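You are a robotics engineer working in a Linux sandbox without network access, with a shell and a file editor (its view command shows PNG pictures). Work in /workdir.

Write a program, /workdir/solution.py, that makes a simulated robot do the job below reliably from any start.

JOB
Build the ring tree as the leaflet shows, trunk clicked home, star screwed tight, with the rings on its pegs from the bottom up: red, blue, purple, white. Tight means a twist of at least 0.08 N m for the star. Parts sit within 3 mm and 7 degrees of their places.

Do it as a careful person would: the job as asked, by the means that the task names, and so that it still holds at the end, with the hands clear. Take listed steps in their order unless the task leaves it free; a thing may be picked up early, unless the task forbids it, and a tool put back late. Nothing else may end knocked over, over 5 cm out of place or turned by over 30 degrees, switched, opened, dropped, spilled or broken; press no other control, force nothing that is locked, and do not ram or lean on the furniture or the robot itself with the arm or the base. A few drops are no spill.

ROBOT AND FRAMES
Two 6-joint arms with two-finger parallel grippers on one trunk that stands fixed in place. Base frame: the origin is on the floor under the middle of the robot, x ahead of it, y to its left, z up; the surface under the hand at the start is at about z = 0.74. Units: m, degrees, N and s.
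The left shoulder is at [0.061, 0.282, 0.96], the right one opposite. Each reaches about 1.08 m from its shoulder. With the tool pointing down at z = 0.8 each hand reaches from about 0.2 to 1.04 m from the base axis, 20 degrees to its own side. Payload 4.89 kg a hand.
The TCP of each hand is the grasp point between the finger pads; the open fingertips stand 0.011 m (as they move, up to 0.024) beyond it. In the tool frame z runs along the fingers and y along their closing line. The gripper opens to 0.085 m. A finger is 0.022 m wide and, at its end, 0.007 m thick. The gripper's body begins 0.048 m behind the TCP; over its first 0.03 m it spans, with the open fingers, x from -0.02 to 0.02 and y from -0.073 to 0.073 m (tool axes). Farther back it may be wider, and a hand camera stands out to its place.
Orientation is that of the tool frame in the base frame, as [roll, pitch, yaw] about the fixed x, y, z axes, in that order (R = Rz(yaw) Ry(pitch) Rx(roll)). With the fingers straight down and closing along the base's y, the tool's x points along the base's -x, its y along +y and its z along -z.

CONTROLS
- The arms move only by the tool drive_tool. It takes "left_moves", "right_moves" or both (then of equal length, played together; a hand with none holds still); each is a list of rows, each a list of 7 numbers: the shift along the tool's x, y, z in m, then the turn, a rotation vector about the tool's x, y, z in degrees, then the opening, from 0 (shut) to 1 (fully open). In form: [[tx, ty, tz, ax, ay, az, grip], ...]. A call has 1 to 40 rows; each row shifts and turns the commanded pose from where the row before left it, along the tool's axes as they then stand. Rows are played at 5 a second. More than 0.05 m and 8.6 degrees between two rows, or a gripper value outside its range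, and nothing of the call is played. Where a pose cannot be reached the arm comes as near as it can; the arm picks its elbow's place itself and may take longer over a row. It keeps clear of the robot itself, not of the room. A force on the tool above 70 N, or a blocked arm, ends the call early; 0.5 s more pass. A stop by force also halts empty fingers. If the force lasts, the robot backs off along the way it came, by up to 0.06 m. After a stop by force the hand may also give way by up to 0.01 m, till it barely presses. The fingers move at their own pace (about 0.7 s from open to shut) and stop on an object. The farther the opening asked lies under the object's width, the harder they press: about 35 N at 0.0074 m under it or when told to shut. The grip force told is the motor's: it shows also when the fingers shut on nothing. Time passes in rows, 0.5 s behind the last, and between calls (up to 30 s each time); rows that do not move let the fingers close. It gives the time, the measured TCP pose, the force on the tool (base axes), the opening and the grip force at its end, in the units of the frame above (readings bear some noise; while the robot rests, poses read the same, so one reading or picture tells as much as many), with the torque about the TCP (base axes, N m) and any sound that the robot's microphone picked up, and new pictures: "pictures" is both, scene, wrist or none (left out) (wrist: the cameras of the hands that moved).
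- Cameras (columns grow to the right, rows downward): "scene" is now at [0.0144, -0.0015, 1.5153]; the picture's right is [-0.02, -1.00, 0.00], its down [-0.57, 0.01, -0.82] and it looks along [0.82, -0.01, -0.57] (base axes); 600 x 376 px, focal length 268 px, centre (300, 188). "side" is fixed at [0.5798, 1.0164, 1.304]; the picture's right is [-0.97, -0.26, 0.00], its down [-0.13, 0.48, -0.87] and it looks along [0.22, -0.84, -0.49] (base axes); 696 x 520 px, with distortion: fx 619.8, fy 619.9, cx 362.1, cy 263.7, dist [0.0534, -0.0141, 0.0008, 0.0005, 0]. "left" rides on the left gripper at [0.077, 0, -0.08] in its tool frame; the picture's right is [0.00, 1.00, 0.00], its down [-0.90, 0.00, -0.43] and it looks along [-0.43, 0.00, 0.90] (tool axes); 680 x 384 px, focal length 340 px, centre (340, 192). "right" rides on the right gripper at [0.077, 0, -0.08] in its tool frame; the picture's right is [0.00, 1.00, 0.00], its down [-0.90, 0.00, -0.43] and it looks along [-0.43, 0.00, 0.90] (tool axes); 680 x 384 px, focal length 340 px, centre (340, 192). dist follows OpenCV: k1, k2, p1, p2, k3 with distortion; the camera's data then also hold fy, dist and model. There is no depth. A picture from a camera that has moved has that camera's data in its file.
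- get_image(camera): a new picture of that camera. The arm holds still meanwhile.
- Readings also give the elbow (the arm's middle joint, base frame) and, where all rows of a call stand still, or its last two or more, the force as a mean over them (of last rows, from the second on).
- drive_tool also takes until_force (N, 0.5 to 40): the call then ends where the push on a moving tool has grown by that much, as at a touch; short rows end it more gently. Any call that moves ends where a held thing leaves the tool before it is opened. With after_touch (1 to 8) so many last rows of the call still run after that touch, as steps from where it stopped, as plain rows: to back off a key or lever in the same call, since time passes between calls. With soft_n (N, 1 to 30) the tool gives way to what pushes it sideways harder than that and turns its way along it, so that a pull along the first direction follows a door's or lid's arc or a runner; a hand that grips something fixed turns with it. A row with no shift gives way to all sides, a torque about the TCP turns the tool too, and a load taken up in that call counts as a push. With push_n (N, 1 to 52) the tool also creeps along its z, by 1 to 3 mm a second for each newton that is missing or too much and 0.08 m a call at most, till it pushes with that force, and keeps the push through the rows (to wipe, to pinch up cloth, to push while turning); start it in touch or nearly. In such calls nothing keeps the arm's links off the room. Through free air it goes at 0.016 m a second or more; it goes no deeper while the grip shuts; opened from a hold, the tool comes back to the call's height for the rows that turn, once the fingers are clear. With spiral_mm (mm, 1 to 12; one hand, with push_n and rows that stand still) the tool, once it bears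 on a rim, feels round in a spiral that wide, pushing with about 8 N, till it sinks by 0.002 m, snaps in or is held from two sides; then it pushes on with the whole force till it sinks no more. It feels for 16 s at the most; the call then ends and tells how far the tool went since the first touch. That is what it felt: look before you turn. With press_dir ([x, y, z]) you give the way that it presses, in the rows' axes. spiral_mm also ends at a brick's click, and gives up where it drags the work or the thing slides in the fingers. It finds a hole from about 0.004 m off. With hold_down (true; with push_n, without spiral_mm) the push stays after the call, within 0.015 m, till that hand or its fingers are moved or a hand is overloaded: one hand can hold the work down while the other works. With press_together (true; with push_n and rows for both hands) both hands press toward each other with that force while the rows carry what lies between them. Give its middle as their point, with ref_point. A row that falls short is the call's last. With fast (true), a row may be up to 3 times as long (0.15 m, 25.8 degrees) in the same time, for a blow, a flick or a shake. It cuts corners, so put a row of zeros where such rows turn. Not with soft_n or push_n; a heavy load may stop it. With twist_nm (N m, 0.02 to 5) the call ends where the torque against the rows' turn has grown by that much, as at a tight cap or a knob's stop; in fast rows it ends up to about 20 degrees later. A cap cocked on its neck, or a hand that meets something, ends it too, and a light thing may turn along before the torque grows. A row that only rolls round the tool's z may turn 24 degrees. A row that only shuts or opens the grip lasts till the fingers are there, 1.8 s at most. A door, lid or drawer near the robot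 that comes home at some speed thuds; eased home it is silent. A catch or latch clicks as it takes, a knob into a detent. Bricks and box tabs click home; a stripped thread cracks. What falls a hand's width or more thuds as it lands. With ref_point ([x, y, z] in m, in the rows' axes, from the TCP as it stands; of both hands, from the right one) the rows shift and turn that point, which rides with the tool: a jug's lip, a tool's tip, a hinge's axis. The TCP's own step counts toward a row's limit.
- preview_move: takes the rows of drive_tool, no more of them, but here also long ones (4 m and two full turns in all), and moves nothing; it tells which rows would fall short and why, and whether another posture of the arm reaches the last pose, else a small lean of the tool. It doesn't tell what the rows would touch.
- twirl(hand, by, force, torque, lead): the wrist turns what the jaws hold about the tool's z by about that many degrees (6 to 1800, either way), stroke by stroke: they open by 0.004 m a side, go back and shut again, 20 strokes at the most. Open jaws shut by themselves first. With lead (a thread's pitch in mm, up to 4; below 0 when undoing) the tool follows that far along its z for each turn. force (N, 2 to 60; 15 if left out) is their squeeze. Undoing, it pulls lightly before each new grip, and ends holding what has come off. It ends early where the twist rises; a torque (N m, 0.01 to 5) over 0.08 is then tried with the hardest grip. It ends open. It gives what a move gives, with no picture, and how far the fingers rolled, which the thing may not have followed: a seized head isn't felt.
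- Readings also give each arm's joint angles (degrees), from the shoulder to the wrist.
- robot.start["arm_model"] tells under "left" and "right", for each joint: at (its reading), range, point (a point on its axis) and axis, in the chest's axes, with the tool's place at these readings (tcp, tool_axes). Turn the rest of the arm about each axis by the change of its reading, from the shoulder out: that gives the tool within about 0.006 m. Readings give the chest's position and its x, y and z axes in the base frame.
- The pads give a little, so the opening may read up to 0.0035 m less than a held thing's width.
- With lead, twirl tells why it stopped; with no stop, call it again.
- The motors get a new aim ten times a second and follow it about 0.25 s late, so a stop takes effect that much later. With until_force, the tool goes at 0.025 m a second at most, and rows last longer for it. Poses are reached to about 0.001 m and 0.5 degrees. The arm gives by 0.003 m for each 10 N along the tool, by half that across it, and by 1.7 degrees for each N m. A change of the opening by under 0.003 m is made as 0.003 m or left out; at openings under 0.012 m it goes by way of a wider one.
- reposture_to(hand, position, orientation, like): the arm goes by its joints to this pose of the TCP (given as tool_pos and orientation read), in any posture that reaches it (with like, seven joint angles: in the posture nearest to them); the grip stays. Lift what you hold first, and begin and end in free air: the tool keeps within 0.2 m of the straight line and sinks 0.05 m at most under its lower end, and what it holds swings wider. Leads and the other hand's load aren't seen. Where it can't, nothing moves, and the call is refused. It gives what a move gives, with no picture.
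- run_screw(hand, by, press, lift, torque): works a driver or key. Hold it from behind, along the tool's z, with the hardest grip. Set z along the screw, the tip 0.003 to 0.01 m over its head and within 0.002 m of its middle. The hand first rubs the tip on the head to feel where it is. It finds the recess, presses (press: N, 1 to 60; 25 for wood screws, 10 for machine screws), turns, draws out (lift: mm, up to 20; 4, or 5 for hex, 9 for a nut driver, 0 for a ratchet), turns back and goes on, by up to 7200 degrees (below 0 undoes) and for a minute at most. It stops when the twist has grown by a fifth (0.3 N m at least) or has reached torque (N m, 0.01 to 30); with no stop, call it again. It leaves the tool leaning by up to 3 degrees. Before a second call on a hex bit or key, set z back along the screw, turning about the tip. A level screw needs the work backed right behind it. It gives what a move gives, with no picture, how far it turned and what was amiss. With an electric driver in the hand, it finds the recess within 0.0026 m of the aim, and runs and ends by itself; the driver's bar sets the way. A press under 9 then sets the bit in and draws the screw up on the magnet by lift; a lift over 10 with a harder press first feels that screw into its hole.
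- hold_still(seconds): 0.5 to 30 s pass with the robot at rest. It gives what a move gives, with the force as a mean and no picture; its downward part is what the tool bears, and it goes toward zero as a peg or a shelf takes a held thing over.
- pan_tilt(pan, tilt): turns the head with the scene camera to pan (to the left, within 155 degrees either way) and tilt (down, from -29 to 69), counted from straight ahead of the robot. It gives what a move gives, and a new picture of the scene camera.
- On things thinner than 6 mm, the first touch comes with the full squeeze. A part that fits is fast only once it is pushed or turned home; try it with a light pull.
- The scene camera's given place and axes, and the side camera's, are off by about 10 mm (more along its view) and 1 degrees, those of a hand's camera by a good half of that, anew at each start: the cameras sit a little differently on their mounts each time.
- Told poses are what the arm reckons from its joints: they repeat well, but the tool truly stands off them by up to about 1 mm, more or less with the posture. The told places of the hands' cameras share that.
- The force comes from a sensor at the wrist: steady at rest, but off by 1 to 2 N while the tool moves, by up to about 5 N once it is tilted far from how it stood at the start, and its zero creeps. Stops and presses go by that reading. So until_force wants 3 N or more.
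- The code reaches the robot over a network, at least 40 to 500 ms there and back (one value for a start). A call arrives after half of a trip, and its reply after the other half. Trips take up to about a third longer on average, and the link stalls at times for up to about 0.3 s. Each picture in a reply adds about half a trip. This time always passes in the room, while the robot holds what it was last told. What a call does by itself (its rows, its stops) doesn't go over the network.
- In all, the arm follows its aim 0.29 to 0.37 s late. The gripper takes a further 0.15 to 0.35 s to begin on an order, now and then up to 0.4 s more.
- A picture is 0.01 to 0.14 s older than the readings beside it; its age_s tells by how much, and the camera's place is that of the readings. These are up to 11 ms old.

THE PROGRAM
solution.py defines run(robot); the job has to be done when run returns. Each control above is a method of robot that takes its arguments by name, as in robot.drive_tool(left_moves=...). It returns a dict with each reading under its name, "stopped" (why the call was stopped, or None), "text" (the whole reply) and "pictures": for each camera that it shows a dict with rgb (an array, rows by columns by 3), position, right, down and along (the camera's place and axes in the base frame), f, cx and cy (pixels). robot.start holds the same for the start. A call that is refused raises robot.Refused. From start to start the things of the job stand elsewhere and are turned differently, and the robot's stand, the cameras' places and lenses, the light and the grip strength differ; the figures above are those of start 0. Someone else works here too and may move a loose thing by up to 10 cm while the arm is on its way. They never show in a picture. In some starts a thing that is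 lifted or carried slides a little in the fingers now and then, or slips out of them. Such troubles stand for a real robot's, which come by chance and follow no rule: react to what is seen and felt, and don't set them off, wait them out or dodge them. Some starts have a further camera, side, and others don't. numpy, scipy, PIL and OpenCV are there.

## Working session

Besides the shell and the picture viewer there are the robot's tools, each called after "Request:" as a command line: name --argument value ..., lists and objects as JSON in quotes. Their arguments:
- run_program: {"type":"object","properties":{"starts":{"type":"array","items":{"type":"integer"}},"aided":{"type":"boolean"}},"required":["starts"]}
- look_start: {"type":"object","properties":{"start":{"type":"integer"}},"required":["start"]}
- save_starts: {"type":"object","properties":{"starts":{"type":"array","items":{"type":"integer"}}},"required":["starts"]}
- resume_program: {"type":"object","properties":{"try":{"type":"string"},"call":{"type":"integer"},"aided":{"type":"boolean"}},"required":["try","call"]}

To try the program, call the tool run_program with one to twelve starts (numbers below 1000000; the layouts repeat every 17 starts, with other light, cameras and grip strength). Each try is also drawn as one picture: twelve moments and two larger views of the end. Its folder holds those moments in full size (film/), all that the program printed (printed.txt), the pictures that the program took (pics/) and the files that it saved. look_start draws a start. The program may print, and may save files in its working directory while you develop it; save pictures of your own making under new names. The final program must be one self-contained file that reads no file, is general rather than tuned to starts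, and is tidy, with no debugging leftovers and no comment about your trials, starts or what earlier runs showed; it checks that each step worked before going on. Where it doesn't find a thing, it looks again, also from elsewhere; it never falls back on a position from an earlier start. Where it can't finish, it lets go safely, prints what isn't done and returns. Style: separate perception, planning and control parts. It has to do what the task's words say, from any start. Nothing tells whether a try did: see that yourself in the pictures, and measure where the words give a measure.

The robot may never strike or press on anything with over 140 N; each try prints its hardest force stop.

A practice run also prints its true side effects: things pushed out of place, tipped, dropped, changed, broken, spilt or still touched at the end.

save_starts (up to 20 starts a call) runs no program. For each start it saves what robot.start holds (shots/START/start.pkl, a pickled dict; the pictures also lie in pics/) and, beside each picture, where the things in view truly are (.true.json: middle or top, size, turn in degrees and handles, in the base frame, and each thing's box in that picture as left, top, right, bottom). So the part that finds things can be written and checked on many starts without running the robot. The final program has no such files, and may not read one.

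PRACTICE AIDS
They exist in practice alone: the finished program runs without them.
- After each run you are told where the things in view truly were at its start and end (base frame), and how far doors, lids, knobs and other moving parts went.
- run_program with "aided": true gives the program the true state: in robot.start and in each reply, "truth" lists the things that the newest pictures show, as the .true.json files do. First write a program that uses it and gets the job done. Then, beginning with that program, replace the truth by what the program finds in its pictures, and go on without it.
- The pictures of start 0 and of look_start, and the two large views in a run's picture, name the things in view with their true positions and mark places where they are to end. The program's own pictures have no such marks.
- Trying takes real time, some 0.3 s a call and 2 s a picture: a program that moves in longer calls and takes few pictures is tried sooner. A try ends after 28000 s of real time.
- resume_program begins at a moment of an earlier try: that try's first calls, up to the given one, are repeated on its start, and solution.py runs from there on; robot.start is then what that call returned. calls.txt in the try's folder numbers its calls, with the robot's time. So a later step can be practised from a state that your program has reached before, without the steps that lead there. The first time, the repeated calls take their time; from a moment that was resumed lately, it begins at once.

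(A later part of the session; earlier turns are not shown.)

```bash
cd /workdir && wc -l src/*.py && cat src/p3_planning.py
```

```text
   342 src/p1_geometry.py
   791 src/p2_perception.py
   274 src/p3_planning.py
   511 src/p4_grasps.py
   146 src/p5_control.py
   561 src/p6_bench.py
   103 src/p7_job.py
  2728 total


# ======================================================================================
# 3. Planning
# ======================================================================================

# ---- the arms

SIDES = {"left": 1, "right": -1}
UPPER_ARM, FOREARM, WRIST_OFFSET, WRIST_DROP, HAND_LENGTH = 0.425, 0.392, 0.134, 0.1, 0.242
JOINTS_LOW = np.array([-100, -60, 16, -55, 22, -168])
JOINTS_HIGH = np.array([100, 100, 155, 262, 142, 168])
LINK_RADII = np.array([0.06, 0.06, 0.048, 0.045, 0.045, 0.042])


def arm_origin(side):
    return np.array([0.06, 0.42 * SIDES[side], 0.96])


def arm_at(side, joints):
    """The tool's pose for these joint angles, and the two ends of each link."""
    sign = SIDES[side]
    swing, shoulder, elbow, pitch, yaw, roll = np.radians(joints)
    ahead = np.array([math.cos(swing), -sign * math.sin(swing), 0])
    inward = sign * np.array([ahead[1], -ahead[0], 0])
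    slope = shoulder + elbow - pitch
    drop = math.cos(slope) * ahead - math.sin(slope) * UP
    fingers = (-math.sin(slope) * ahead - math.cos(slope) * UP) * math.sin(yaw) + inward * math.cos(yaw)
    x_axis = -drop * math.cos(roll) + sign * np.cross(fingers, drop) * math.sin(roll)
    origin = arm_origin(side)
    at_elbow = origin + UPPER_ARM * (math.sin(shoulder) * ahead + math.cos(shoulder) * UP)
    wrist_1 = at_elbow + FOREARM * (math.sin(shoulder + elbow) * ahead + math.cos(shoulder + elbow) * UP)
    wrist_2 = wrist_1 + WRIST_OFFSET * inward
    wrist_3 = wrist_2 + WRIST_DROP * drop
    links = [(origin + 0.138 * inward, at_elbow + 0.138 * inward), (at_elbow + 0.16 * inward, at_elbow - 0.02 * inward),
             (at_elbow, wrist_1), (wrist_1 - 0.03 * inward, wrist_2), (wrist_2 - 0.03 * drop, wrist_3),
             (wrist_3 - 0.03 * fingers, wrist_3 + 0.11 * fingers)]
    tool = make_pose(wrist_3 + HAND_LENGTH * fingers, np.c_[x_axis, np.cross(fingers, x_axis), fingers])
    return tool, np.array(links)


def joints_for(side, tool, leeway=0.0):
    """The joint angles that bring the tool there, or None. Leeway lets them come nearer to their limits."""
    sign, fingers = SIDES[side], tool[:3, 2]
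    reach = tool[:3, 3] - HAND_LENGTH * fingers - arm_origin(side)
    heading = math.atan2(reach[1], reach[0]) + sign * math.asin(min(1.0, WRIST_OFFSET / math.hypot(*reach[:2])))
    ahead = np.array([math.cos(heading), math.sin(heading), 0])
    slope = math.atan2(-fingers @ ahead, -fingers[2])
    drop = math.cos(slope) * ahead - math.sin(slope) * UP
    out, up = (reach - WRIST_DROP * drop) @ ahead, reach[2] - WRIST_DROP * drop[2]
    cosine = (out ** 2 + up ** 2 - UPPER_ARM ** 2 - FOREARM ** 2) / (2 * UPPER_ARM * FOREARM)
    if abs(cosine) > 1:
        return None
    elbow = math.acos(cosine)
    shoulder = math.atan2(out, up) - math.atan2(FOREARM * math.sin(elbow), UPPER_ARM + FOREARM * cosine)
    yaw = math.acos(min(1.0, max(-1.0, sign * (fingers[0] * ahead[1] - fingers[1] * ahead[0]))))
    roll = math.atan2(-sign * tool[:3, 1] @ drop, -tool[:3, 0] @ drop)
    joints = np.degrees([-sign * heading, shoulder, elbow, shoulder + elbow - slope, yaw, roll])
    return joints if np.all((joints > JOINTS_LOW - leeway) & (joints < JOINTS_HIGH + leeway)) else None


def reaches_over(side, point):
    """Whether the tool gets to a point with its fingers straight down."""
    return joints_for(side, shift(*point) @ aim(bearing(point - arm_origin(side)), 0)) is not None


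def strain(joints):
    """A cost for postures near a stretched elbow, a straight wrist or the end of the roll."""
    return float(ramp(joints[2], 40, 16) + ramp(abs(joints[4] - 90), 40, 68) + ramp(abs(joints[5]), 130, 168)
                 + abs(joints[5]) / 600)


def between(start, end, share):
    """A pose on the straight line from start to end."""
    swing = Rotation.from_matrix(start[:3, :3].T @ end[:3, :3]).as_rotvec()
    return make_pose(start[:3, 3] + share * (end[:3, 3] - start[:3, 3]),
                     start[:3, :3] @ Rotation.from_rotvec(share * swing).as_matrix())


# ---- clearance

GRAZING, TIGHT, ROOMY, AMPLE = 0.001, 0.003, 0.012, 0.03
LEEWAY = 6.0
FINGER_BOXES = 4


@cache
def hand_boxes(opening):
    """Middles, half sizes and corners of the boxes that make up the hand."""
    boxes = np.array(finger_boxes(opening) + BODY_BOXES)
    corners = np.concatenate([list(itertools.product(*box.T)) for box in boxes])
    return boxes.mean(axis=1), (boxes[:, 1] - boxes[:, 0]) / 2, corners


def gap_to_hand(points, opening, first_box=0):
    """The least distance from points in the tool frame to the hand."""
    middles, halves, corners = hand_boxes(round(opening, 3))
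    points = points[np.all((points > corners.min(axis=0) - AMPLE) & (points < corners.max(axis=0) + AMPLE), axis=1)]
    outside = np.maximum(np.abs(points[:, None] - middles[first_box:]) - halves[first_box:], 0)
    return math.sqrt(np.einsum("ijk,ijk->ij", outside, outside).min(initial=AMPLE ** 2))


def gap_to_links(points, radii, links, link_radii):
    along = links[:, 1] - links[:, 0]
    offsets = points[:, None] - links[:, 0]
    shares = np.clip(np.einsum("ijk,jk->ij", offsets, along) / np.sum(along ** 2, axis=1), 0, 1)
    gaps = np.linalg.norm(offsets - shares[..., None] * along, axis=2) - link_radii - np.reshape(radii, (-1, 1))
    return gaps.min(initial=AMPLE)


class Space:
    """The room that one arm has, among the parts, the table, the leaflet and the other arm."""

    def __init__(self, side, points, leaflet, other_joints=None, floor=TABLE_Z):
        self.side, self.floor = side, floor
        self.to_leaflet = inverse(leaflet @ turn("y", LEAFLET_LEAN))
        self.points = np.concatenate([points, np.zeros((1, 3))])
        self.index = cKDTree(self.points)
        self.coarse = thinned(self.points, 0.012)
        self.other, self.other_radii = np.zeros((0, 3)), np.zeros(0)
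        if other_joints is not None:
            links, radii = self._with_hand(*arm_at(other_side(side), other_joints))
            shares = np.linspace(0, 1, 9)[:, None, None]
            self.other = (links[:, 0] + shares * (links[:, 1] - links[:, 0])).reshape(-1, 3)
            self.other_radii = np.tile(radii, len(shares)) + 0.015

    @staticmethod
    def _with_hand(tool, links):
        hand = apply(tool, [(0.02, 0, -0.09), (0, 0, -0.05)])
        return np.concatenate([links, hand[None]]), np.r_[LINK_RADII, 0.085]

    def _gap_to_room(self, points, radii=0.0):
        """The gap to the walls and to the leaflet, which leans back behind the parts."""
        local = apply(self.to_leaflet, points)
        leaflet = np.maximum(-local[:, 0], np.abs(local[:, 1]) - LEAFLET_WIDTH / 2 - 0.025) - 0.004
        return np.min(np.minimum(leaflet, np.minimum(points[:, 1] - ROOM_Y[0], ROOM_Y[1] - points[:, 1])) - radii)

    def gap(self, joints, opening, load=None, low=False):
        """The least gap round the arm, the hand and its load (points in the tool frame), up to AMPLE.

        With low, the fingers may come down to the table.
        """
        tool, links = arm_at(self.side, joints)
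        corners = apply(tool, hand_boxes(round(opening, 3))[2])
        ends, radii = links[2:].reshape(-1, 3), np.repeat(LINK_RADII[2:], 2)
        near = self.points[self.index.query_ball_point(apply(tool, (0.02, 0, -0.05)), 0.15)]
        gaps = [gap_to_hand(apply(inverse(tool), near), opening),
                gap_to_links(self.coarse, 0.006, links[2:], LINK_RADII[2:]),
                gap_to_links(self.other, self.other_radii, *self._with_hand(tool, links)),
                self._gap_to_room(corners), self._gap_to_room(ends, radii),
                np.min(ends[:, 2] - radii) - self.floor - 0.01,
                corners[8 * FINGER_BOXES:, 2].min() - self.floor - 0.003,
                AMPLE if low and corners[:, 2].min() > self.floor + 0.0005 else corners[:, 2].min() - self.floor]
        if load is not None:
            points = apply(tool, load)
            gaps += [self.index.query(points, distance_upper_bound=AMPLE + 0.002)[0].min() - 0.002,
                     points[:, 2].min() - self.floor, self._gap_to_room(points),
                     np.min(np.linalg.norm(points[::8, None] - self.other, axis=2) - self.other_radii, initial=AMPLE),
                     gap_to_links(points, 0.0, links[:5], LINK_RADII[:5])]
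        return float(min(gaps))

    def gap_at(self, tool, opening, load=None, leeway=0.0):
        joints = joints_for(self.side, tool, leeway)
        return -1.0 if joints is None else self.gap(joints, opening, load)

    def gap_along(self, start, end, opening, leeway=0.0, least=TIGHT):
        """The narrowest gap on a straight line, or the first under the least; negative if the arm can't follow."""
        narrowest, previous = AMPLE, None
        for share in np.linspace(0, 1, 2 + int(distance(start, end) / 0.012)):
            joints = joints_for(self.side, between(start, end, share), leeway)
            if joints is None or (previous is not None and np.abs(joints - previous).max() > 30):
                return -1.0
            narrowest, previous = min(narrowest, self.gap(joints, opening, low=True)), joints
            if narrowest < least:
                break
        return narrowest

    def _draws_clear(self, load, start, end):
        """Whether a load comes no nearer to what it lay beside, and is clear of everything from half way on."""
        gaps = [self.index.query(apply(between(start, end, share), load), distance_upper_bound=ROOMY)[0].min() - 0.002
                for share in np.linspace(0, 1, 11)]
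        return min(gaps[:5]) > min(gaps[0] - 0.002, TIGHT) and min(gaps[5:]) > TIGHT

    def way_out(self, tool, opening, leeway=0.0, least=TIGHT, load=None, lengths=(0.07,)):
        """A pose up or back from the tool's, with room to shut the fingers, and the gap on the way there; or None."""
        directions = (UP, UP - tool[:3, 2], -tool[:3, 2])[2 * (abs(tool[2, 1]) > 0.3):]
        for length, direction in itertools.product(lengths, directions):
            end = shift(*(length * unit(direction))) @ tool
            if (self.gap_at(end, opening, load, leeway) >= ROOMY and self.gap_at(end, 0.0, leeway=leeway) >= ROOMY
                    and (load is None or self._draws_clear(load, tool, end))):
                gap = self.gap_along(tool, end, opening, leeway, least)
                if gap >= least:
                    return end, gap
        return None

    def sees(self, eye, target):
        """Whether nothing stands in the line of sight, but for what is right at the target."""
        line = target + np.arange(0.025, np.linalg.norm(eye - target), 0.004)[:, None] * unit(eye - target)
        return self.index.query(line)[0].min() > 0.01

    # ---- routes through free air

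    def _travel(self, a, b):
        """About how far the fastest point of the hand goes between two postures."""
        return float(np.linalg.norm(np.radians(a - b) * (0.8, 0.8, 0.5, 0.3, 0.3, 0.15)))

    def _passable(self, a, b, opening, load, needed):
        length, gone = self._travel(a, b), 0.004
        while gone < length:
            joints = a + gone / length * (b - a)
            gap = self.gap(joints, opening, load)
            if gap < needed(joints):
                return False
            gone += max(0.004, gap / 2)
        return True

    def _waypoints(self, start, goal, tries):
        """Postures to route by: over, short of and behind both ends, then scattered ones between them."""
        ends = [arm_at(self.side, joints)[0] for joints in (start, goal)]
        ends.append(arm_at(self.side, (start + goal) / 2)[0])
        inward = [unit((arm_origin(self.side) - tool[:3, 3]) * (1, 1, 0)) for tool in ends]
        moves = [(0.05, 0), (0.12, 0.02), (0.2, 0.05), (0.3, 0.08), (0.03, 0.1), (0.15, 0.18), (0.3, 0.22)]
        poses = [shift(*(up * UP + back * toward)) @ tool for tool, toward in zip(ends, inward) for up, back in moves]
        poses += [tool @ shift(z=-back) for tool in ends[:2] for back in (0.04, 0.09)]
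        nodes = [joints for joints in (joints_for(self.side, pose) for pose in poses) if joints is not None]
        scatter = np.random.default_rng(tries)
        for _ in range(tries):
            joints = start + scatter.random(6) * (goal - start) + scatter.normal((0, -15, 0, 0, 0, 0), 18)
            nodes.append(np.clip(joints, JOINTS_LOW, JOINTS_HIGH))
        return nodes

    def route(self, start, goal, opening, load=None):
        """The postures to pass, in straight lines of the joints, from start to goal; or None.

        The gap may be narrow only near an end at which it is so, and has to widen from there.
        """
        ends = [(joints, 0.8 * max(0.0, self.gap(joints, opening, load))) for joints in (start, goal)]
        for tries, wide in ((0, 0.02), (0, 0.009), (60, 0.009)):
            def needed(joints):
                return min(wide, *(gap + 0.06 * self._travel(end, joints) for end, gap in ends))

            nodes = [start, goal] + [joints for joints in self._waypoints(start, goal, tries)
                                     if self.gap(joints, opening, load) >= 0.02]
            queue, came_from = [(0.0, 0.0, 0, 0)], {}
            while queue and 1 not in came_from:
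                _, cost, node, parent = heapq.heappop(queue)
                if node in came_from or not self._passable(nodes[parent], nodes[node], opening, load, needed):
                    continue
                came_from[node] = parent
                for following in set(range(len(nodes))) - set(came_from):
                    further = cost + self._travel(nodes[node], nodes[following]) + 0.05
                    heapq.heappush(queue, (further + self._travel(nodes[following], goal), further, following, node))
            if 1 in came_from:
                path = [1]
                while path[-1] != 0:
                    path.append(came_from[path[-1]])
                return [nodes[node] for node in reversed(path)]
        return None


def other_side(side):
    return "right" if side == "left" else "left"


def viewpoints(space, mount, target, reach, slants, azimuths, load=None):
    """Tool poses from which the camera sees the target from that far, slanted from the vertical; easiest first."""
    options = []
    for slant, azimuth, roll in itertools.product(slants, azimuths, (0, 180)):
        camera = shift(*target) @ aim(azimuth, slant, roll) @ turn("z", 90) @ shift(z=-reach)
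        tool = camera @ inverse(mount)
        joints = joints_for(space.side, tool)
        if joints is not None and space.gap(joints, FULL_OPENING, load) >= AMPLE - 1e-6:
            options.append((strain(joints) + abs(180 - lean(tool)) / 90 + 0.1 * slants.index(slant), tool))
    return [tool for _, tool in sorted(options, key=lambda option: option[0])]
```

```bash
cd /workdir && cat src/p6_bench.py
```

```text
# ======================================================================================
# 5. Skills: looking, picking, placing, pressing and screwing
# ======================================================================================

SURVEY = {"left": [(0.66, 0.5, 30), (0.89, 0.5, 42), (0.89, 0.24, 42), (0.66, 0.24, 30)],
          "right": [(0.66, 0.02, 30), (0.89, 0.02, 42), (0.89, -0.24, 42), (0.66, -0.24, 30)]}
TABLE_BOX = (0.44, -0.5, TABLE_Z + 0.002), (1.16, 0.8, TABLE_Z + 0.08)
TOUCH = 6.0
TIGHT_TWIST, MOST_STROKES = 0.24, 20


class Moved(Trouble):
    """A part was found, but not as the plan had it."""


@dataclass
class Load:
    """A part in a hand, how it is held by now, and where it is bound."""
    hand: Hand
    part: Part
    grasp: Grasp
    seat: Seat

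    @property
    def pose(self):
        return self.hand.pose @ inverse(self.grasp.pose)

    @property
    def points(self):
        return self.grasp.load(self.part)

    @property
    def held(self):
        return self.grasp.width - 0.005 < self.hand.width < self.grasp.width + 0.003


class Bench:
    """The two hands, what is known of the parts, and the moves that keep that knowledge fresh."""

    def __init__(self, robot):
        self.hands = {side: Hand(robot, side) for side in SIDES}
        self.scene = Scene([], [], on_table(1.2, 0), None)
        self.load = None
        self.doubted = []
        self.swings = itertools.cycle((0, 30, -30))

    def things(self, *without):
        carried = [self.load.part] if self.load else []
        parts = [part for part in self.scene.tree + self.scene.loose if part not in (*without, *carried)]
        return as_things([*parts, Part("leaflet", self.scene.leaflet @ turn("y", LEAFLET_LEAN))])

    def space(self, hand, seat=None):
        return self.scene.space(hand.side, self.load and self.load.part, seat, self.hands[other_side(hand.side)].joints)

    # ---- getting about

    def try_to_go(self, hand, goal):
        """Takes a hand through free air to a pose; tells whether there was a way."""
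        start, end = joints_for(hand.side, hand.pose, 3 * LEEWAY), joints_for(hand.side, goal, LEEWAY)
        points = self.load.points if self.load and self.load.hand is hand else None
        path = end is not None and self.space(hand).route(
            hand.joints if start is None else start, end, max(hand.opening, hand.width), points)
        if path:
            hand.travel(path, 0.045 if points is None else 0.035)
        return bool(path)

    def go(self, hand, goal):
        if not self.try_to_go(hand, goal):
            raise Trouble(f"no free way for the {hand.side} hand")

    def park(self, hand):
        if np.abs(hand.joints - parked(hand.side)).max() > 3:
            self.go(hand, arm_at(hand.side, parked(hand.side))[0])

    def use(self, side):
        """The hand on that side, once the other is out of its way."""
        self.park(self.hands[other_side(side)])
        return self.hands[side]

    def view_of(self, side, target, reach, slants, azimuths, headroom=0.05, unhidden=False):
        """A picture of a place, with open fingers unless they hold something; None if that hand can't get one."""
        hand = self.use(side)
        space = self.space(hand)
        space.floor += headroom
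        tools = viewpoints(space, hand.mount, target, reach, slants, azimuths, self.load and self.load.points)
        tools = [tool for tool in tools if not unhidden or space.sees((tool @ hand.mount)[:3, 3], target)]
        if tools and not self.load and self.space(hand).gap(hand.joints, FULL_OPENING) > ROOMY:
            hand.opening = FULL_OPENING
        if not any(self.try_to_go(hand, tool) for tool in tools[:2]):
            return None
        return self.look_at_load() if self.load else hand.look()

    def views_round(self, target, reach, side=None, unhidden=False):
        """Up to three pictures of a place from different directions, by that hand or else the nearer one first."""
        def views(side):
            for swing in (0, 50, -50, 100, -100, 150, -150)[:7 if unhidden else 3]:
                azimuths = bearing(target - arm_origin(side)) + swing + np.array([0, -15, 15])
                yield self.view_of(side, target, reach, [45, 35, 55, 25], azimuths, unhidden=unhidden)

        side = side or ("left" if target[1] > 0 else "right")
        return itertools.islice(filter(None, itertools.chain(views(side), views(other_side(side)))), 3)

    # ---- looking the table over

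    def overview(self, side, swing):
        views = [self.view_of(side, (x, y, TABLE_Z), 0.37, [slant, slant + 10, slant - 10],
                              [swing, swing - 30, swing + 30] if self.scene.tree else [swing], 0.09)
                 for x, y, slant in SURVEY[side]]
        return [view for view in views if view]

    def calibrate(self, side, views):
        """Finds the camera's place on a hand, from the views so far and from two close ones of the base."""
        hand, base = self.hands[side], self.scene.tree[0]
        facing = bearing(base.middle - arm_origin(side))
        for slants, swings in (([25, 35, 50, 60], (-30, -15)), ([55, 45], (30, 15))):
            view = self.view_of(side, base.middle, 0.24, slants, [facing + swing for swing in swings])
            views += [view] if view else []
        seen = [(view, found[0].pose) for view in views for found in [sightings(view, ["base"])] if found]
        if seen:
            hand.mount, _ = calibrate_on_base(*zip(*seen))
        for view in views:
            view.mount = hand.mount

    def first_survey(self):
        """Finds the base, the leaflet and the parts, and calibrates the hands' cameras on the way."""
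        scene, views = self.scene, {side: [] for side in SIDES}
        for swing in itertools.islice(self.swings, 3):
            for side in SIDES:
                views[side] += self.overview(side, swing)
                self.hands[side].mount = calibrate_on_fingers(views[side])
            self.take_stock(views["left"] + views["right"])
            leaflet = find_leaflet(views["left"] + views["right"], scene.loose) if scene.loose else None
            if scene.tree and leaflet is not None:
                break
        if not (scene.tree and scene.loose):
            raise Trouble("the kit isn't in sight")
        behind = skins(scene.tree + scene.loose)[:, 0].max() + 0.03
        scene.leaflet = on_table(behind, scene.tree[0].middle[1]) if leaflet is None else leaflet
        for side in ("right", "left"):
            self.calibrate(side, views[side])
        self.take_stock(views["left"] + views["right"])
        if scene.missing():
            self.survey()
        self.check_colours()
        scene.area = ConvexHull(skins(scene.tree + scene.loose)[:, :2])

    def take_stock(self, views):
        parts = find_parts(views, KIT, self.things(*self.scene.tree, *self.scene.loose))
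        self.scene.tree = [part for part in parts if part.kind == "base"]
        self.scene.loose = [part for part in parts if part.kind != "base"]
        self.read_colours(views)

    def read_colours(self, views):
        for ring in (part for part in self.scene.loose if part.kind == "ring"):
            votes = sum(band_votes(view, ring.pose, self.things(ring)) for view in views if view.shows(ring.middle))
            ring.colour_votes = ring.colour_votes / 2 + votes
        self.scene.name_rings()

    def recolour(self, view, part):
        """Takes in what a close view tells of a part's colour; tells whether that has changed its name."""
        name = part.name
        if part.kind == "ring":
            part.colour_votes = part.colour_votes + 3 * band_votes(view, part.pose, self.things(part))
            self.scene.name_rings()
        return part.name != name

    def check_colours(self):
        """Takes close views of each loose ring whose colour isn't sure."""
        for part in self.scene.loose:
            views = self.views_round(part.middle, 0.2, unhidden=True)
            while part.colour_unsure and (view := next(views, None)):
                self.recolour(view, part)

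    def survey(self):
        """Looks the table over again, twice if a part stays missing, and finds the tree and the loose parts anew."""
        scene, views = self.scene, []
        for swing in itertools.islice(self.swings, 2):
            views += self.overview("left", swing) + self.overview("right", swing)
            self.move_tree(find_tree(views, scene.tree))
            scene.loose = [part for part in scene.loose if part not in self.doubted]
            scene.loose = [confirm(views, replace(part, score=1.0), self.things(part)) for part in scene.loose]
            scene.loose = [part for part in scene.loose if part.score > GOOD_SCORE or self.view_showing(part, [])]
            self.hunt(views, *TABLE_BOX)
            if scene.missing():
                foot = scene.tree[0].pose[:3, 3]
                views += self.views_round(foot + 0.1 * UP, 0.32)
                self.hunt(views, foot - (0.14, 0.14, 0), foot + (0.14, 0.14, 0.28))
            scene.loose += find_parts(views, scene.missing(), self.things(), scene.tree + scene.loose)
            self.read_colours(views)
            if not scene.missing():
                break
        self.check_colours()

    def hunt(self, views, low, high):
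        """Finds missing parts where the views show something unknown within a box, and adds close views of each."""
        for paint in LOOKALIKES:
            dead_ends = []
            while len(dead_ends) < 2 and (kinds := [kind for kind in self.scene.missing() if paint_of(kind) == paint]):
                things = self.things()
                clouds = [cloud for cloud in stray_clouds(views, paint, things, low, high)
                          if all(np.linalg.norm(cloud.mean(axis=0) - spot) > 0.03 for spot in dead_ends)]
                if not clouds:
                    break
                close = list(self.views_round(clouds[0].mean(axis=0), 0.26, unhidden=True))
                views += close
                part = close and identify(views, close, kinds, clouds[0], things)
                if part and could_rest(part, self.scene.tree + self.scene.loose):
                    self.scene.loose.append(part)
                else:
                    dead_ends.append(clouds[0].mean(axis=0))

    def move_tree(self, fit):
        if fit.score < TREE_SCORE:
            raise Trouble("the tree isn't where it was")
        change = fit.pose @ inverse(self.scene.tree[0].pose)
        for part in self.scene.tree:
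            part.pose = change @ part.pose

    def look_at_tree(self, views, host=None):
        """Corrects the tree's pose, and that of a bough within its play; tells whether the views show enough for it."""
        fit = follow_tree(views, self.scene.tree, self.things(*self.scene.tree))
        enough = fit.edges >= (30 if fit.score >= TREE_SCORE else 70)
        if enough:
            self.move_tree(fit)
        if host and host.kind in BOUGH_LENGTHS:
            host.pose = follow_bough(views, host, self.things(host)).pose
        return enough

    def view_showing(self, part, views, side=None):
        """A view that bears out a part's pose: one of those given, or else a new one from near by; or None."""
        near = self.views_round(part.middle, 0.22, side, unhidden=part.kind == "ring")
        return next((view for view in itertools.chain(views, near) if bears_out(view, part, self.things(part))), None)

    # ---- picking up

    def pick(self, plan):
        hand, part, grasp = self.use(plan.side), plan.part, plan.grasp
        hand.opening = grasp.opening
        self.go(hand, plan.approach)
        self.look_before_grasp(hand.look(), part)
        above, goal = hand.pose, part.pose @ plan.twin @ grasp.pose
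        try:
            if all(hand.feel(goal, TOUCH, 0.004) and distance(hand.pose, goal) > 0.002 for _ in range(2)):
                raise Trouble(f"something is in the way to the {part.name}")
            view = hand.look()
            if is_gone(view, part, self.things(part)):
                raise Trouble(f"the {part.name} isn't between the fingers")
            if self.recolour(view, part):
                raise Moved(f"the ring is a {part.name}")
            held_at = centred(inverse(part.pose @ plan.twin) @ hand.pose, grasp.pose)
            load = Load(hand, part, replace(grasp, pose=held_at), plan.seat)
            hand.grip(grasp.width - 0.01)
            if not load.held:
                hand.grip(grasp.opening)
                raise Trouble(f"the fingers missed the {part.name}")
            self.load = load
        finally:
            hand.slide(above)

    def drag(self, plan):
        """Pinches a part and draws it over the table."""
        hand, part, grasp = self.use(plan.side), plan.part, plan.grasp
        hand.opening = grasp.opening
        self.go(hand, plan.approach)
        above, goal = hand.look().tool, part.pose @ grasp.pose
        if all(hand.feel(goal, TOUCH, 0.004) and distance(hand.pose, goal) > 0.004 for _ in range(2)):
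            hand.slide(above)
            raise Trouble(f"something is in the way to the {part.name}")
        hand.grip(grasp.width - 0.022)
        if hand.width > max(0.004, hand.opening + 0.002):
            hand.feel(raised(plan.seat.pose @ grasp.pose, 0.002), 2 * TOUCH, stride=0.005)
            part.pose = hand.pose @ inverse(grasp.pose)
        hand.grip(grasp.opening)
        self.back_off(hand)

    def look_before_grasp(self, view, part):
        fit = locate(view, part.kind, part.pose, 0.008, (0,), self.things(part))
        if fit.score < PRESENT:
            raise Trouble(f"the {part.name} isn't where it was")
        pose = right_way_round([view], part.kind, fit.pose, self.things(part))
        strayed = np.linalg.norm(apply(pose, part.shape.skin) - part.skin, axis=1).max()
        part.pose = pose
        if self.recolour(view, part) or strayed > 0.006:
            raise Moved(f"the {part.name} isn't as the plan had it")

    # ---- putting down

    def look_at_load(self):
        """Takes a picture and finds the held part in it."""
        load = self.load
        view = load.hand.look()
        if not load.held:
            raise Trouble(f"the {load.part.name} slipped out")
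        fit = follow_load(view, load.part.kind, load.pose, self.things())
        if fit.good:
            load.grasp = replace(load.grasp, pose=inverse(fit.pose) @ view.tool)
        view.carried = [(load.part.shape, load.pose)]
        return view

    def line_up(self, seat, turned):
        """Brings the held part right over its seat."""
        load, hand = self.load, self.load.hand

        def over_seat(height):
            return raised(seat.pose @ turned @ load.grasp.pose, height)

        if seat.kind == "trunk" and seat.host:
            facing = bearing(over_seat(0)[:3, 2])
            view = self.view_of(hand.side, seat.host.middle, 0.26, [45, 35, 55], [facing, facing - 25, facing + 25], 0)
            if view:
                self.look_at_tree([view])
        self.go(hand, over_seat(seat.entry + STAGING))
        views = []
        for leeway in (1, 1, 1, 1.3, 1.6, 2):
            views.append(self.look_at_load())
            if seat.host and not self.look_at_tree(views[:1] + views[1:][-1:], seat.host) and len(views) == 1:
                self.look_past_load(over_seat(seat.entry + STAGING))
            goal = over_seat(seat.entry + HOVER)
            if self.space(hand, seat).gap_along(over_seat(0), goal, load.grasp.opening, LEEWAY, GRAZING) < GRAZING:
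                raise Trouble(f"the {load.part.name} can't be put down the way it is held")
            miss = distance(load.pose, goal @ inverse(load.grasp.pose))
            if max(miss / 0.0009, angle_between(hand.pose, goal) / 0.8) < leeway * (1 if seat.host else 3):
                return
            hand.slide(goal, 0.012)
        raise Trouble(f"the {load.part.name} won't line up")

    def look_past_load(self, staging):
        """Looks at the tree from both sides of a pose from which the held part hides it."""
        hand, views = self.load.hand, []
        for aside in (staging @ shift(y=0.055), staging @ shift(y=-0.055)):
            if self.space(hand).gap_at(aside, hand.width, self.load.points) >= ROOMY:
                self.go(hand, aside)
                views.append(self.look_at_load())
        if views:
            self.look_at_tree(views)
        self.go(hand, staging)

    def thread(self, seat, turned):
        """Steps a held bough over the trunk's end, too gently to tilt it in the fingers; tells if it got over.

        The chamfer pushes it toward the middle. The flat end doesn't, and then it is tried a little to each side.
        """
        hand = self.load.hand
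        start = raised(seat.pose @ turned @ self.load.grasp.pose, seat.entry - STUD_LENGTH + 0.002)
        asides = [0.0018 * sign * seat.pose[:3, axis] for axis in (0, 1) for sign in (1, -1)]
        idle, highest = hand.weigh(hand.pose), 0.0
        hand.feel(start, TOUCH, stride=0.0012)
        for _ in range(60):
            push = hand.weigh(raised(hand.pose, -0.0012)) - idle
            if push[2] < 2.8:
                if hand.height < start[2, 3] - 0.009:
                    return True
                continue
            highest = max(highest, hand.height)
            if np.linalg.norm(push[:2]) > 1 or hand.height < highest - 0.0012:
                hand.slide(shift(*apply(turn("z", bearing(push)), (0.0009, 0, 0.002))) @ hand.pose)
            elif asides:
                hand.slide(shift(*asides.pop(0)) @ start)
            else:
                break
        return False

    def lower(self, seat, turned):
        """Lowers the held part onto its seat, giving way sideways and feeling for the way in; tells if it got there."""
        load, hand = self.load, self.load.hand
        floor, stalls = (seat.pose @ turned @ load.grasp.pose)[2, 3], 0
        yielding = {"soft_n": 2} if seat.host else {}
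        push = 6 if np.linalg.norm(load.grasp.pose[:2, 3]) > 0.035 else 9
        for _ in range(16):
            before = hand.height - floor
            if stalls == 0:
                crawl = before > seat.entry - 0.012 or before < 0.02
                depth = min(before + 0.001 if crawl else before - 0.005, 0.034 if crawl else 0.09)
                hand.feel(raised(hand.pose, -depth), TOUCH, stride=0.0012 if crawl else 0.0024, **yielding)
            else:
                hand.press(push, 2, **yielding if stalls == 1 else {"spiral_mm": 4})
            left = hand.height - floor
            if not load.held:
                raise Trouble(f"the {load.part.name} slipped out")
            stalls = 0 if before - left > 0.002 else stalls + 1
            seated = stalls > bool(seat.host) and left < 0.007 and not seat.screws
            if left < 0.0028 or seated:
                return True
            if stalls > 2 * bool(seat.host):
                break
        return False

    def lift_off(self, seat, turned):
        """Draws the held part back up, gently, till it is clear of its seat."""
        hand = self.load.hand
        clear = (seat.pose @ turned @ self.load.grasp.pose)[2, 3] + seat.entry + HOVER
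        for _ in range(6):
            if hand.height < clear:
                hand.feel(raised(hand.pose, min(0.09, clear + 0.003 - hand.height)), 10, stride=0.0024, soft_n=2)

    def release(self):
        """Opens the fingers and draws the hand back. The part counts as on the tree once it is seen on its seat."""
        load, self.load = self.load, None
        part, hand, seat = load.part, load.hand, load.seat
        part.pose = min((seat.pose @ turned for turned in seat.turns), key=lambda pose: angle_between(pose, load.pose))
        hand.grip(load.grasp.opening)
        self.back_off(hand)
        if seat.host:
            view = self.view_showing(part, [hand.look()], hand.side)
            if not view:
                raise Trouble(f"the {part.name} isn't on its seat")
            self.scene.loose.remove(part)
            self.scene.tree.append(part)
            part.pose = part.pose if seat.screws else seat.pose
            self.look_at_tree([view], part)

    def back_off(self, hand):
        way = self.space(hand).way_out(hand.pose, hand.opening, LEEWAY, least=0.0005, lengths=(0.07, 0.1))
        hand.slide(way[0] if way else raised(hand.pose, 0.07))

    def put(self, seat, turned):
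        """Puts the held part on a seat."""
        self.load.seat = seat
        for _ in range(2):
            self.line_up(seat, turned)
            if (not seat.threads or self.thread(seat, turned)) and self.lower(seat, turned):
                if seat.screws:
                    self.screw_stroke(self.load.hand, self.load.pose[:3, 3])
                return self.release()
            self.lift_off(seat, turned)
        raise Trouble(f"the {self.load.part.name} won't go down")

    def carry_out(self, plan):
        """Moves a part; till that has worked, its pose is doubted and the hold counts as failed."""
        hold, self.doubted = (plan.side, plan.grasp), [plan.part]
        self.scene.failures[hold] += 1
        if plan.drags:
            self.drag(plan)
        else:
            self.pick(plan)
            self.put(plan.seat, plan.turned)
            self.scene.failures[hold] -= 1
        if plan.drags or plan.seat.tips:
            self.survey()
        self.doubted = []

    # ---- after trouble

    def free_hands(self):
        """Brings both hands into free air, with nothing in them."""
        load = self.load
        if load and not load.held:
            if load.seat.host and np.linalg.norm((load.pose - load.seat.pose)[:2, 3]) < 0.03:
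                with suppress(Trouble):
                    self.release()
            else:
                self.load = None
                load.hand.grip(load.grasp.opening)
        for hand in self.hands.values():
            if self.space(hand).gap(hand.joints, hand.opening) < ROOMY:
                self.back_off(hand)
        if self.load:
            self.set_aside()

    def set_aside(self):
        """Puts the held part on a free spot of the table."""
        load, scene = self.load, self.scene
        self.look_at_load()
        space = self.space(load.hand)
        kind = load.part.kind
        for height, rest in itertools.product((0, 0.006), (lying(kind), laid(kind, load.pose))):
            for pose in itertools.islice(scene.free_places(load.part, rest, scene.tree), 80):
                seat = Seat(kind, raised(pose, height))
                placing = plan_place(space, seat, load.grasp)
                if placing:
                    return self.put(seat, placing[1])
        raise Trouble(f"there is no place to put the {load.part.name} down")

    def withdraw(self):
        """Lets go of anything held, where need be on whatever lies under it, and takes both hands clear."""
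        with suppress(Trouble):
            self.free_hands()
        with suppress(Trouble):
            if self.load:
                load, self.load = self.load, None
                load.hand.feel(raised(load.hand.pose, TABLE_Z - apply(load.hand.pose, load.points)[:, 2].min()), TOUCH)
                load.hand.grip(load.grasp.opening)
                self.back_off(load.hand)
        for hand in self.hands.values():
            with suppress(Trouble):
                self.park(hand)

    # ---- the trunk and the star

    def hover_over_trunk(self, tools, opening):
        """Takes the hand that gets there best to over one of the poses, given in the trunk's frame."""
        trunk, options = self.scene.tree[1], []
        for side, tool in itertools.product(SIDES, tools):
            joints = joints_for(side, raised(trunk.pose @ tool, 0.03), LEEWAY)
            if joints is not None and self.scene.space(side).gap(joints, opening) > TIGHT:
                options.append((strain(joints), side, tool))
        if not options:
            raise Trouble("the top of the trunk is out of reach")
        _, side, tool = min(options, key=lambda option: option[0])
        hand = self.use(side)
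        hand.opening = opening
        self.go(hand, raised(trunk.pose @ tool, 0.03))
        self.look_at_tree([hand.look()])
        return hand, trunk.pose @ tool

    def click_trunk(self):
        """Presses the trunk down with shut fingers, harder and harder, till it snaps into the socket."""
        if any("snap" in hand.sounds for hand in self.hands.values()):
            return
        top = shift(z=TRUNK_LENGTH + STUD_LENGTH + fingertip(0))
        hand, tool = self.hover_over_trunk([top @ aim(yaw, 0) for yaw in range(0, 360, 15)], 0.0)
        hand.slide(raised(tool, 0.01))
        if hand.feel(raised(tool, -0.004), 4, 0.014):
            for force in (20, 30, 40, 48, 52):
                if "snap" not in hand.sounds:
                    hand.press(force, 2)
            hand.ease_off()
        hand.slide(raised(tool, 0.03))
        if "snap" not in hand.sounds:
            raise Trouble("the trunk didn't click")

    @staticmethod
    def screw_stroke(hand, centre):
        """Turns the held star clockwise by up to half a turn; tells whether it has come tight."""
        idle = hand.torque[2]
        if hand.roll_to(90) < 5 or not hand.spin(centre, hand.roll_to(90), 5, push_n=4, twist_nm=0.1):
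            return False
        for _ in range(20):
            hand.spin(centre, 1.5, 1)
            if hand.torque[2] - idle > TIGHT_TWIST:
                return True
        return False

    def tighten_star(self):
        """Screws the star down, half a turn at a time, till the twist shows that it is tight."""
        trunk, star = self.scene.tree[1], next(part for part in self.scene.tree if part.kind == "star")
        grasp, opening = STEPS[-1].seat(self.scene.tree).grasps[0], 0.07
        hand, tool = self.hover_over_trunk(
            [inverse(trunk.pose) @ star.pose @ twin @ grasp.pose for twin in symmetries("star")], opening)
        centre = tool[:3, 3]
        try:
            for _ in range(MOST_STROKES):
                hand.slide(tool, 0.008)
                hand.grip(0)
                if abs(hand.width - grasp.width) > 0.003:
                    raise Trouble("the fingers missed the star")
                tight = self.screw_stroke(hand, centre)
                star.pose = make_pose(star.pose[:3, 3], (hand.pose @ inverse(grasp.pose))[:3, :3])
                if tight:
                    star.pose[:3, 3] = apply(trunk.pose, (0, 0, TRUNK_LENGTH + 0.001))
                    return
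                hand.grip(opening)
                hand.pose = hand.measured_pose
                hand.roll(-180)
                tool = shift(*centre) @ aim(bearing(-hand.pose[:3, 0]), 0)
            raise Trouble("the star won't come tight")
        finally:
            hand.grip(opening)
            self.back_off(hand)
```

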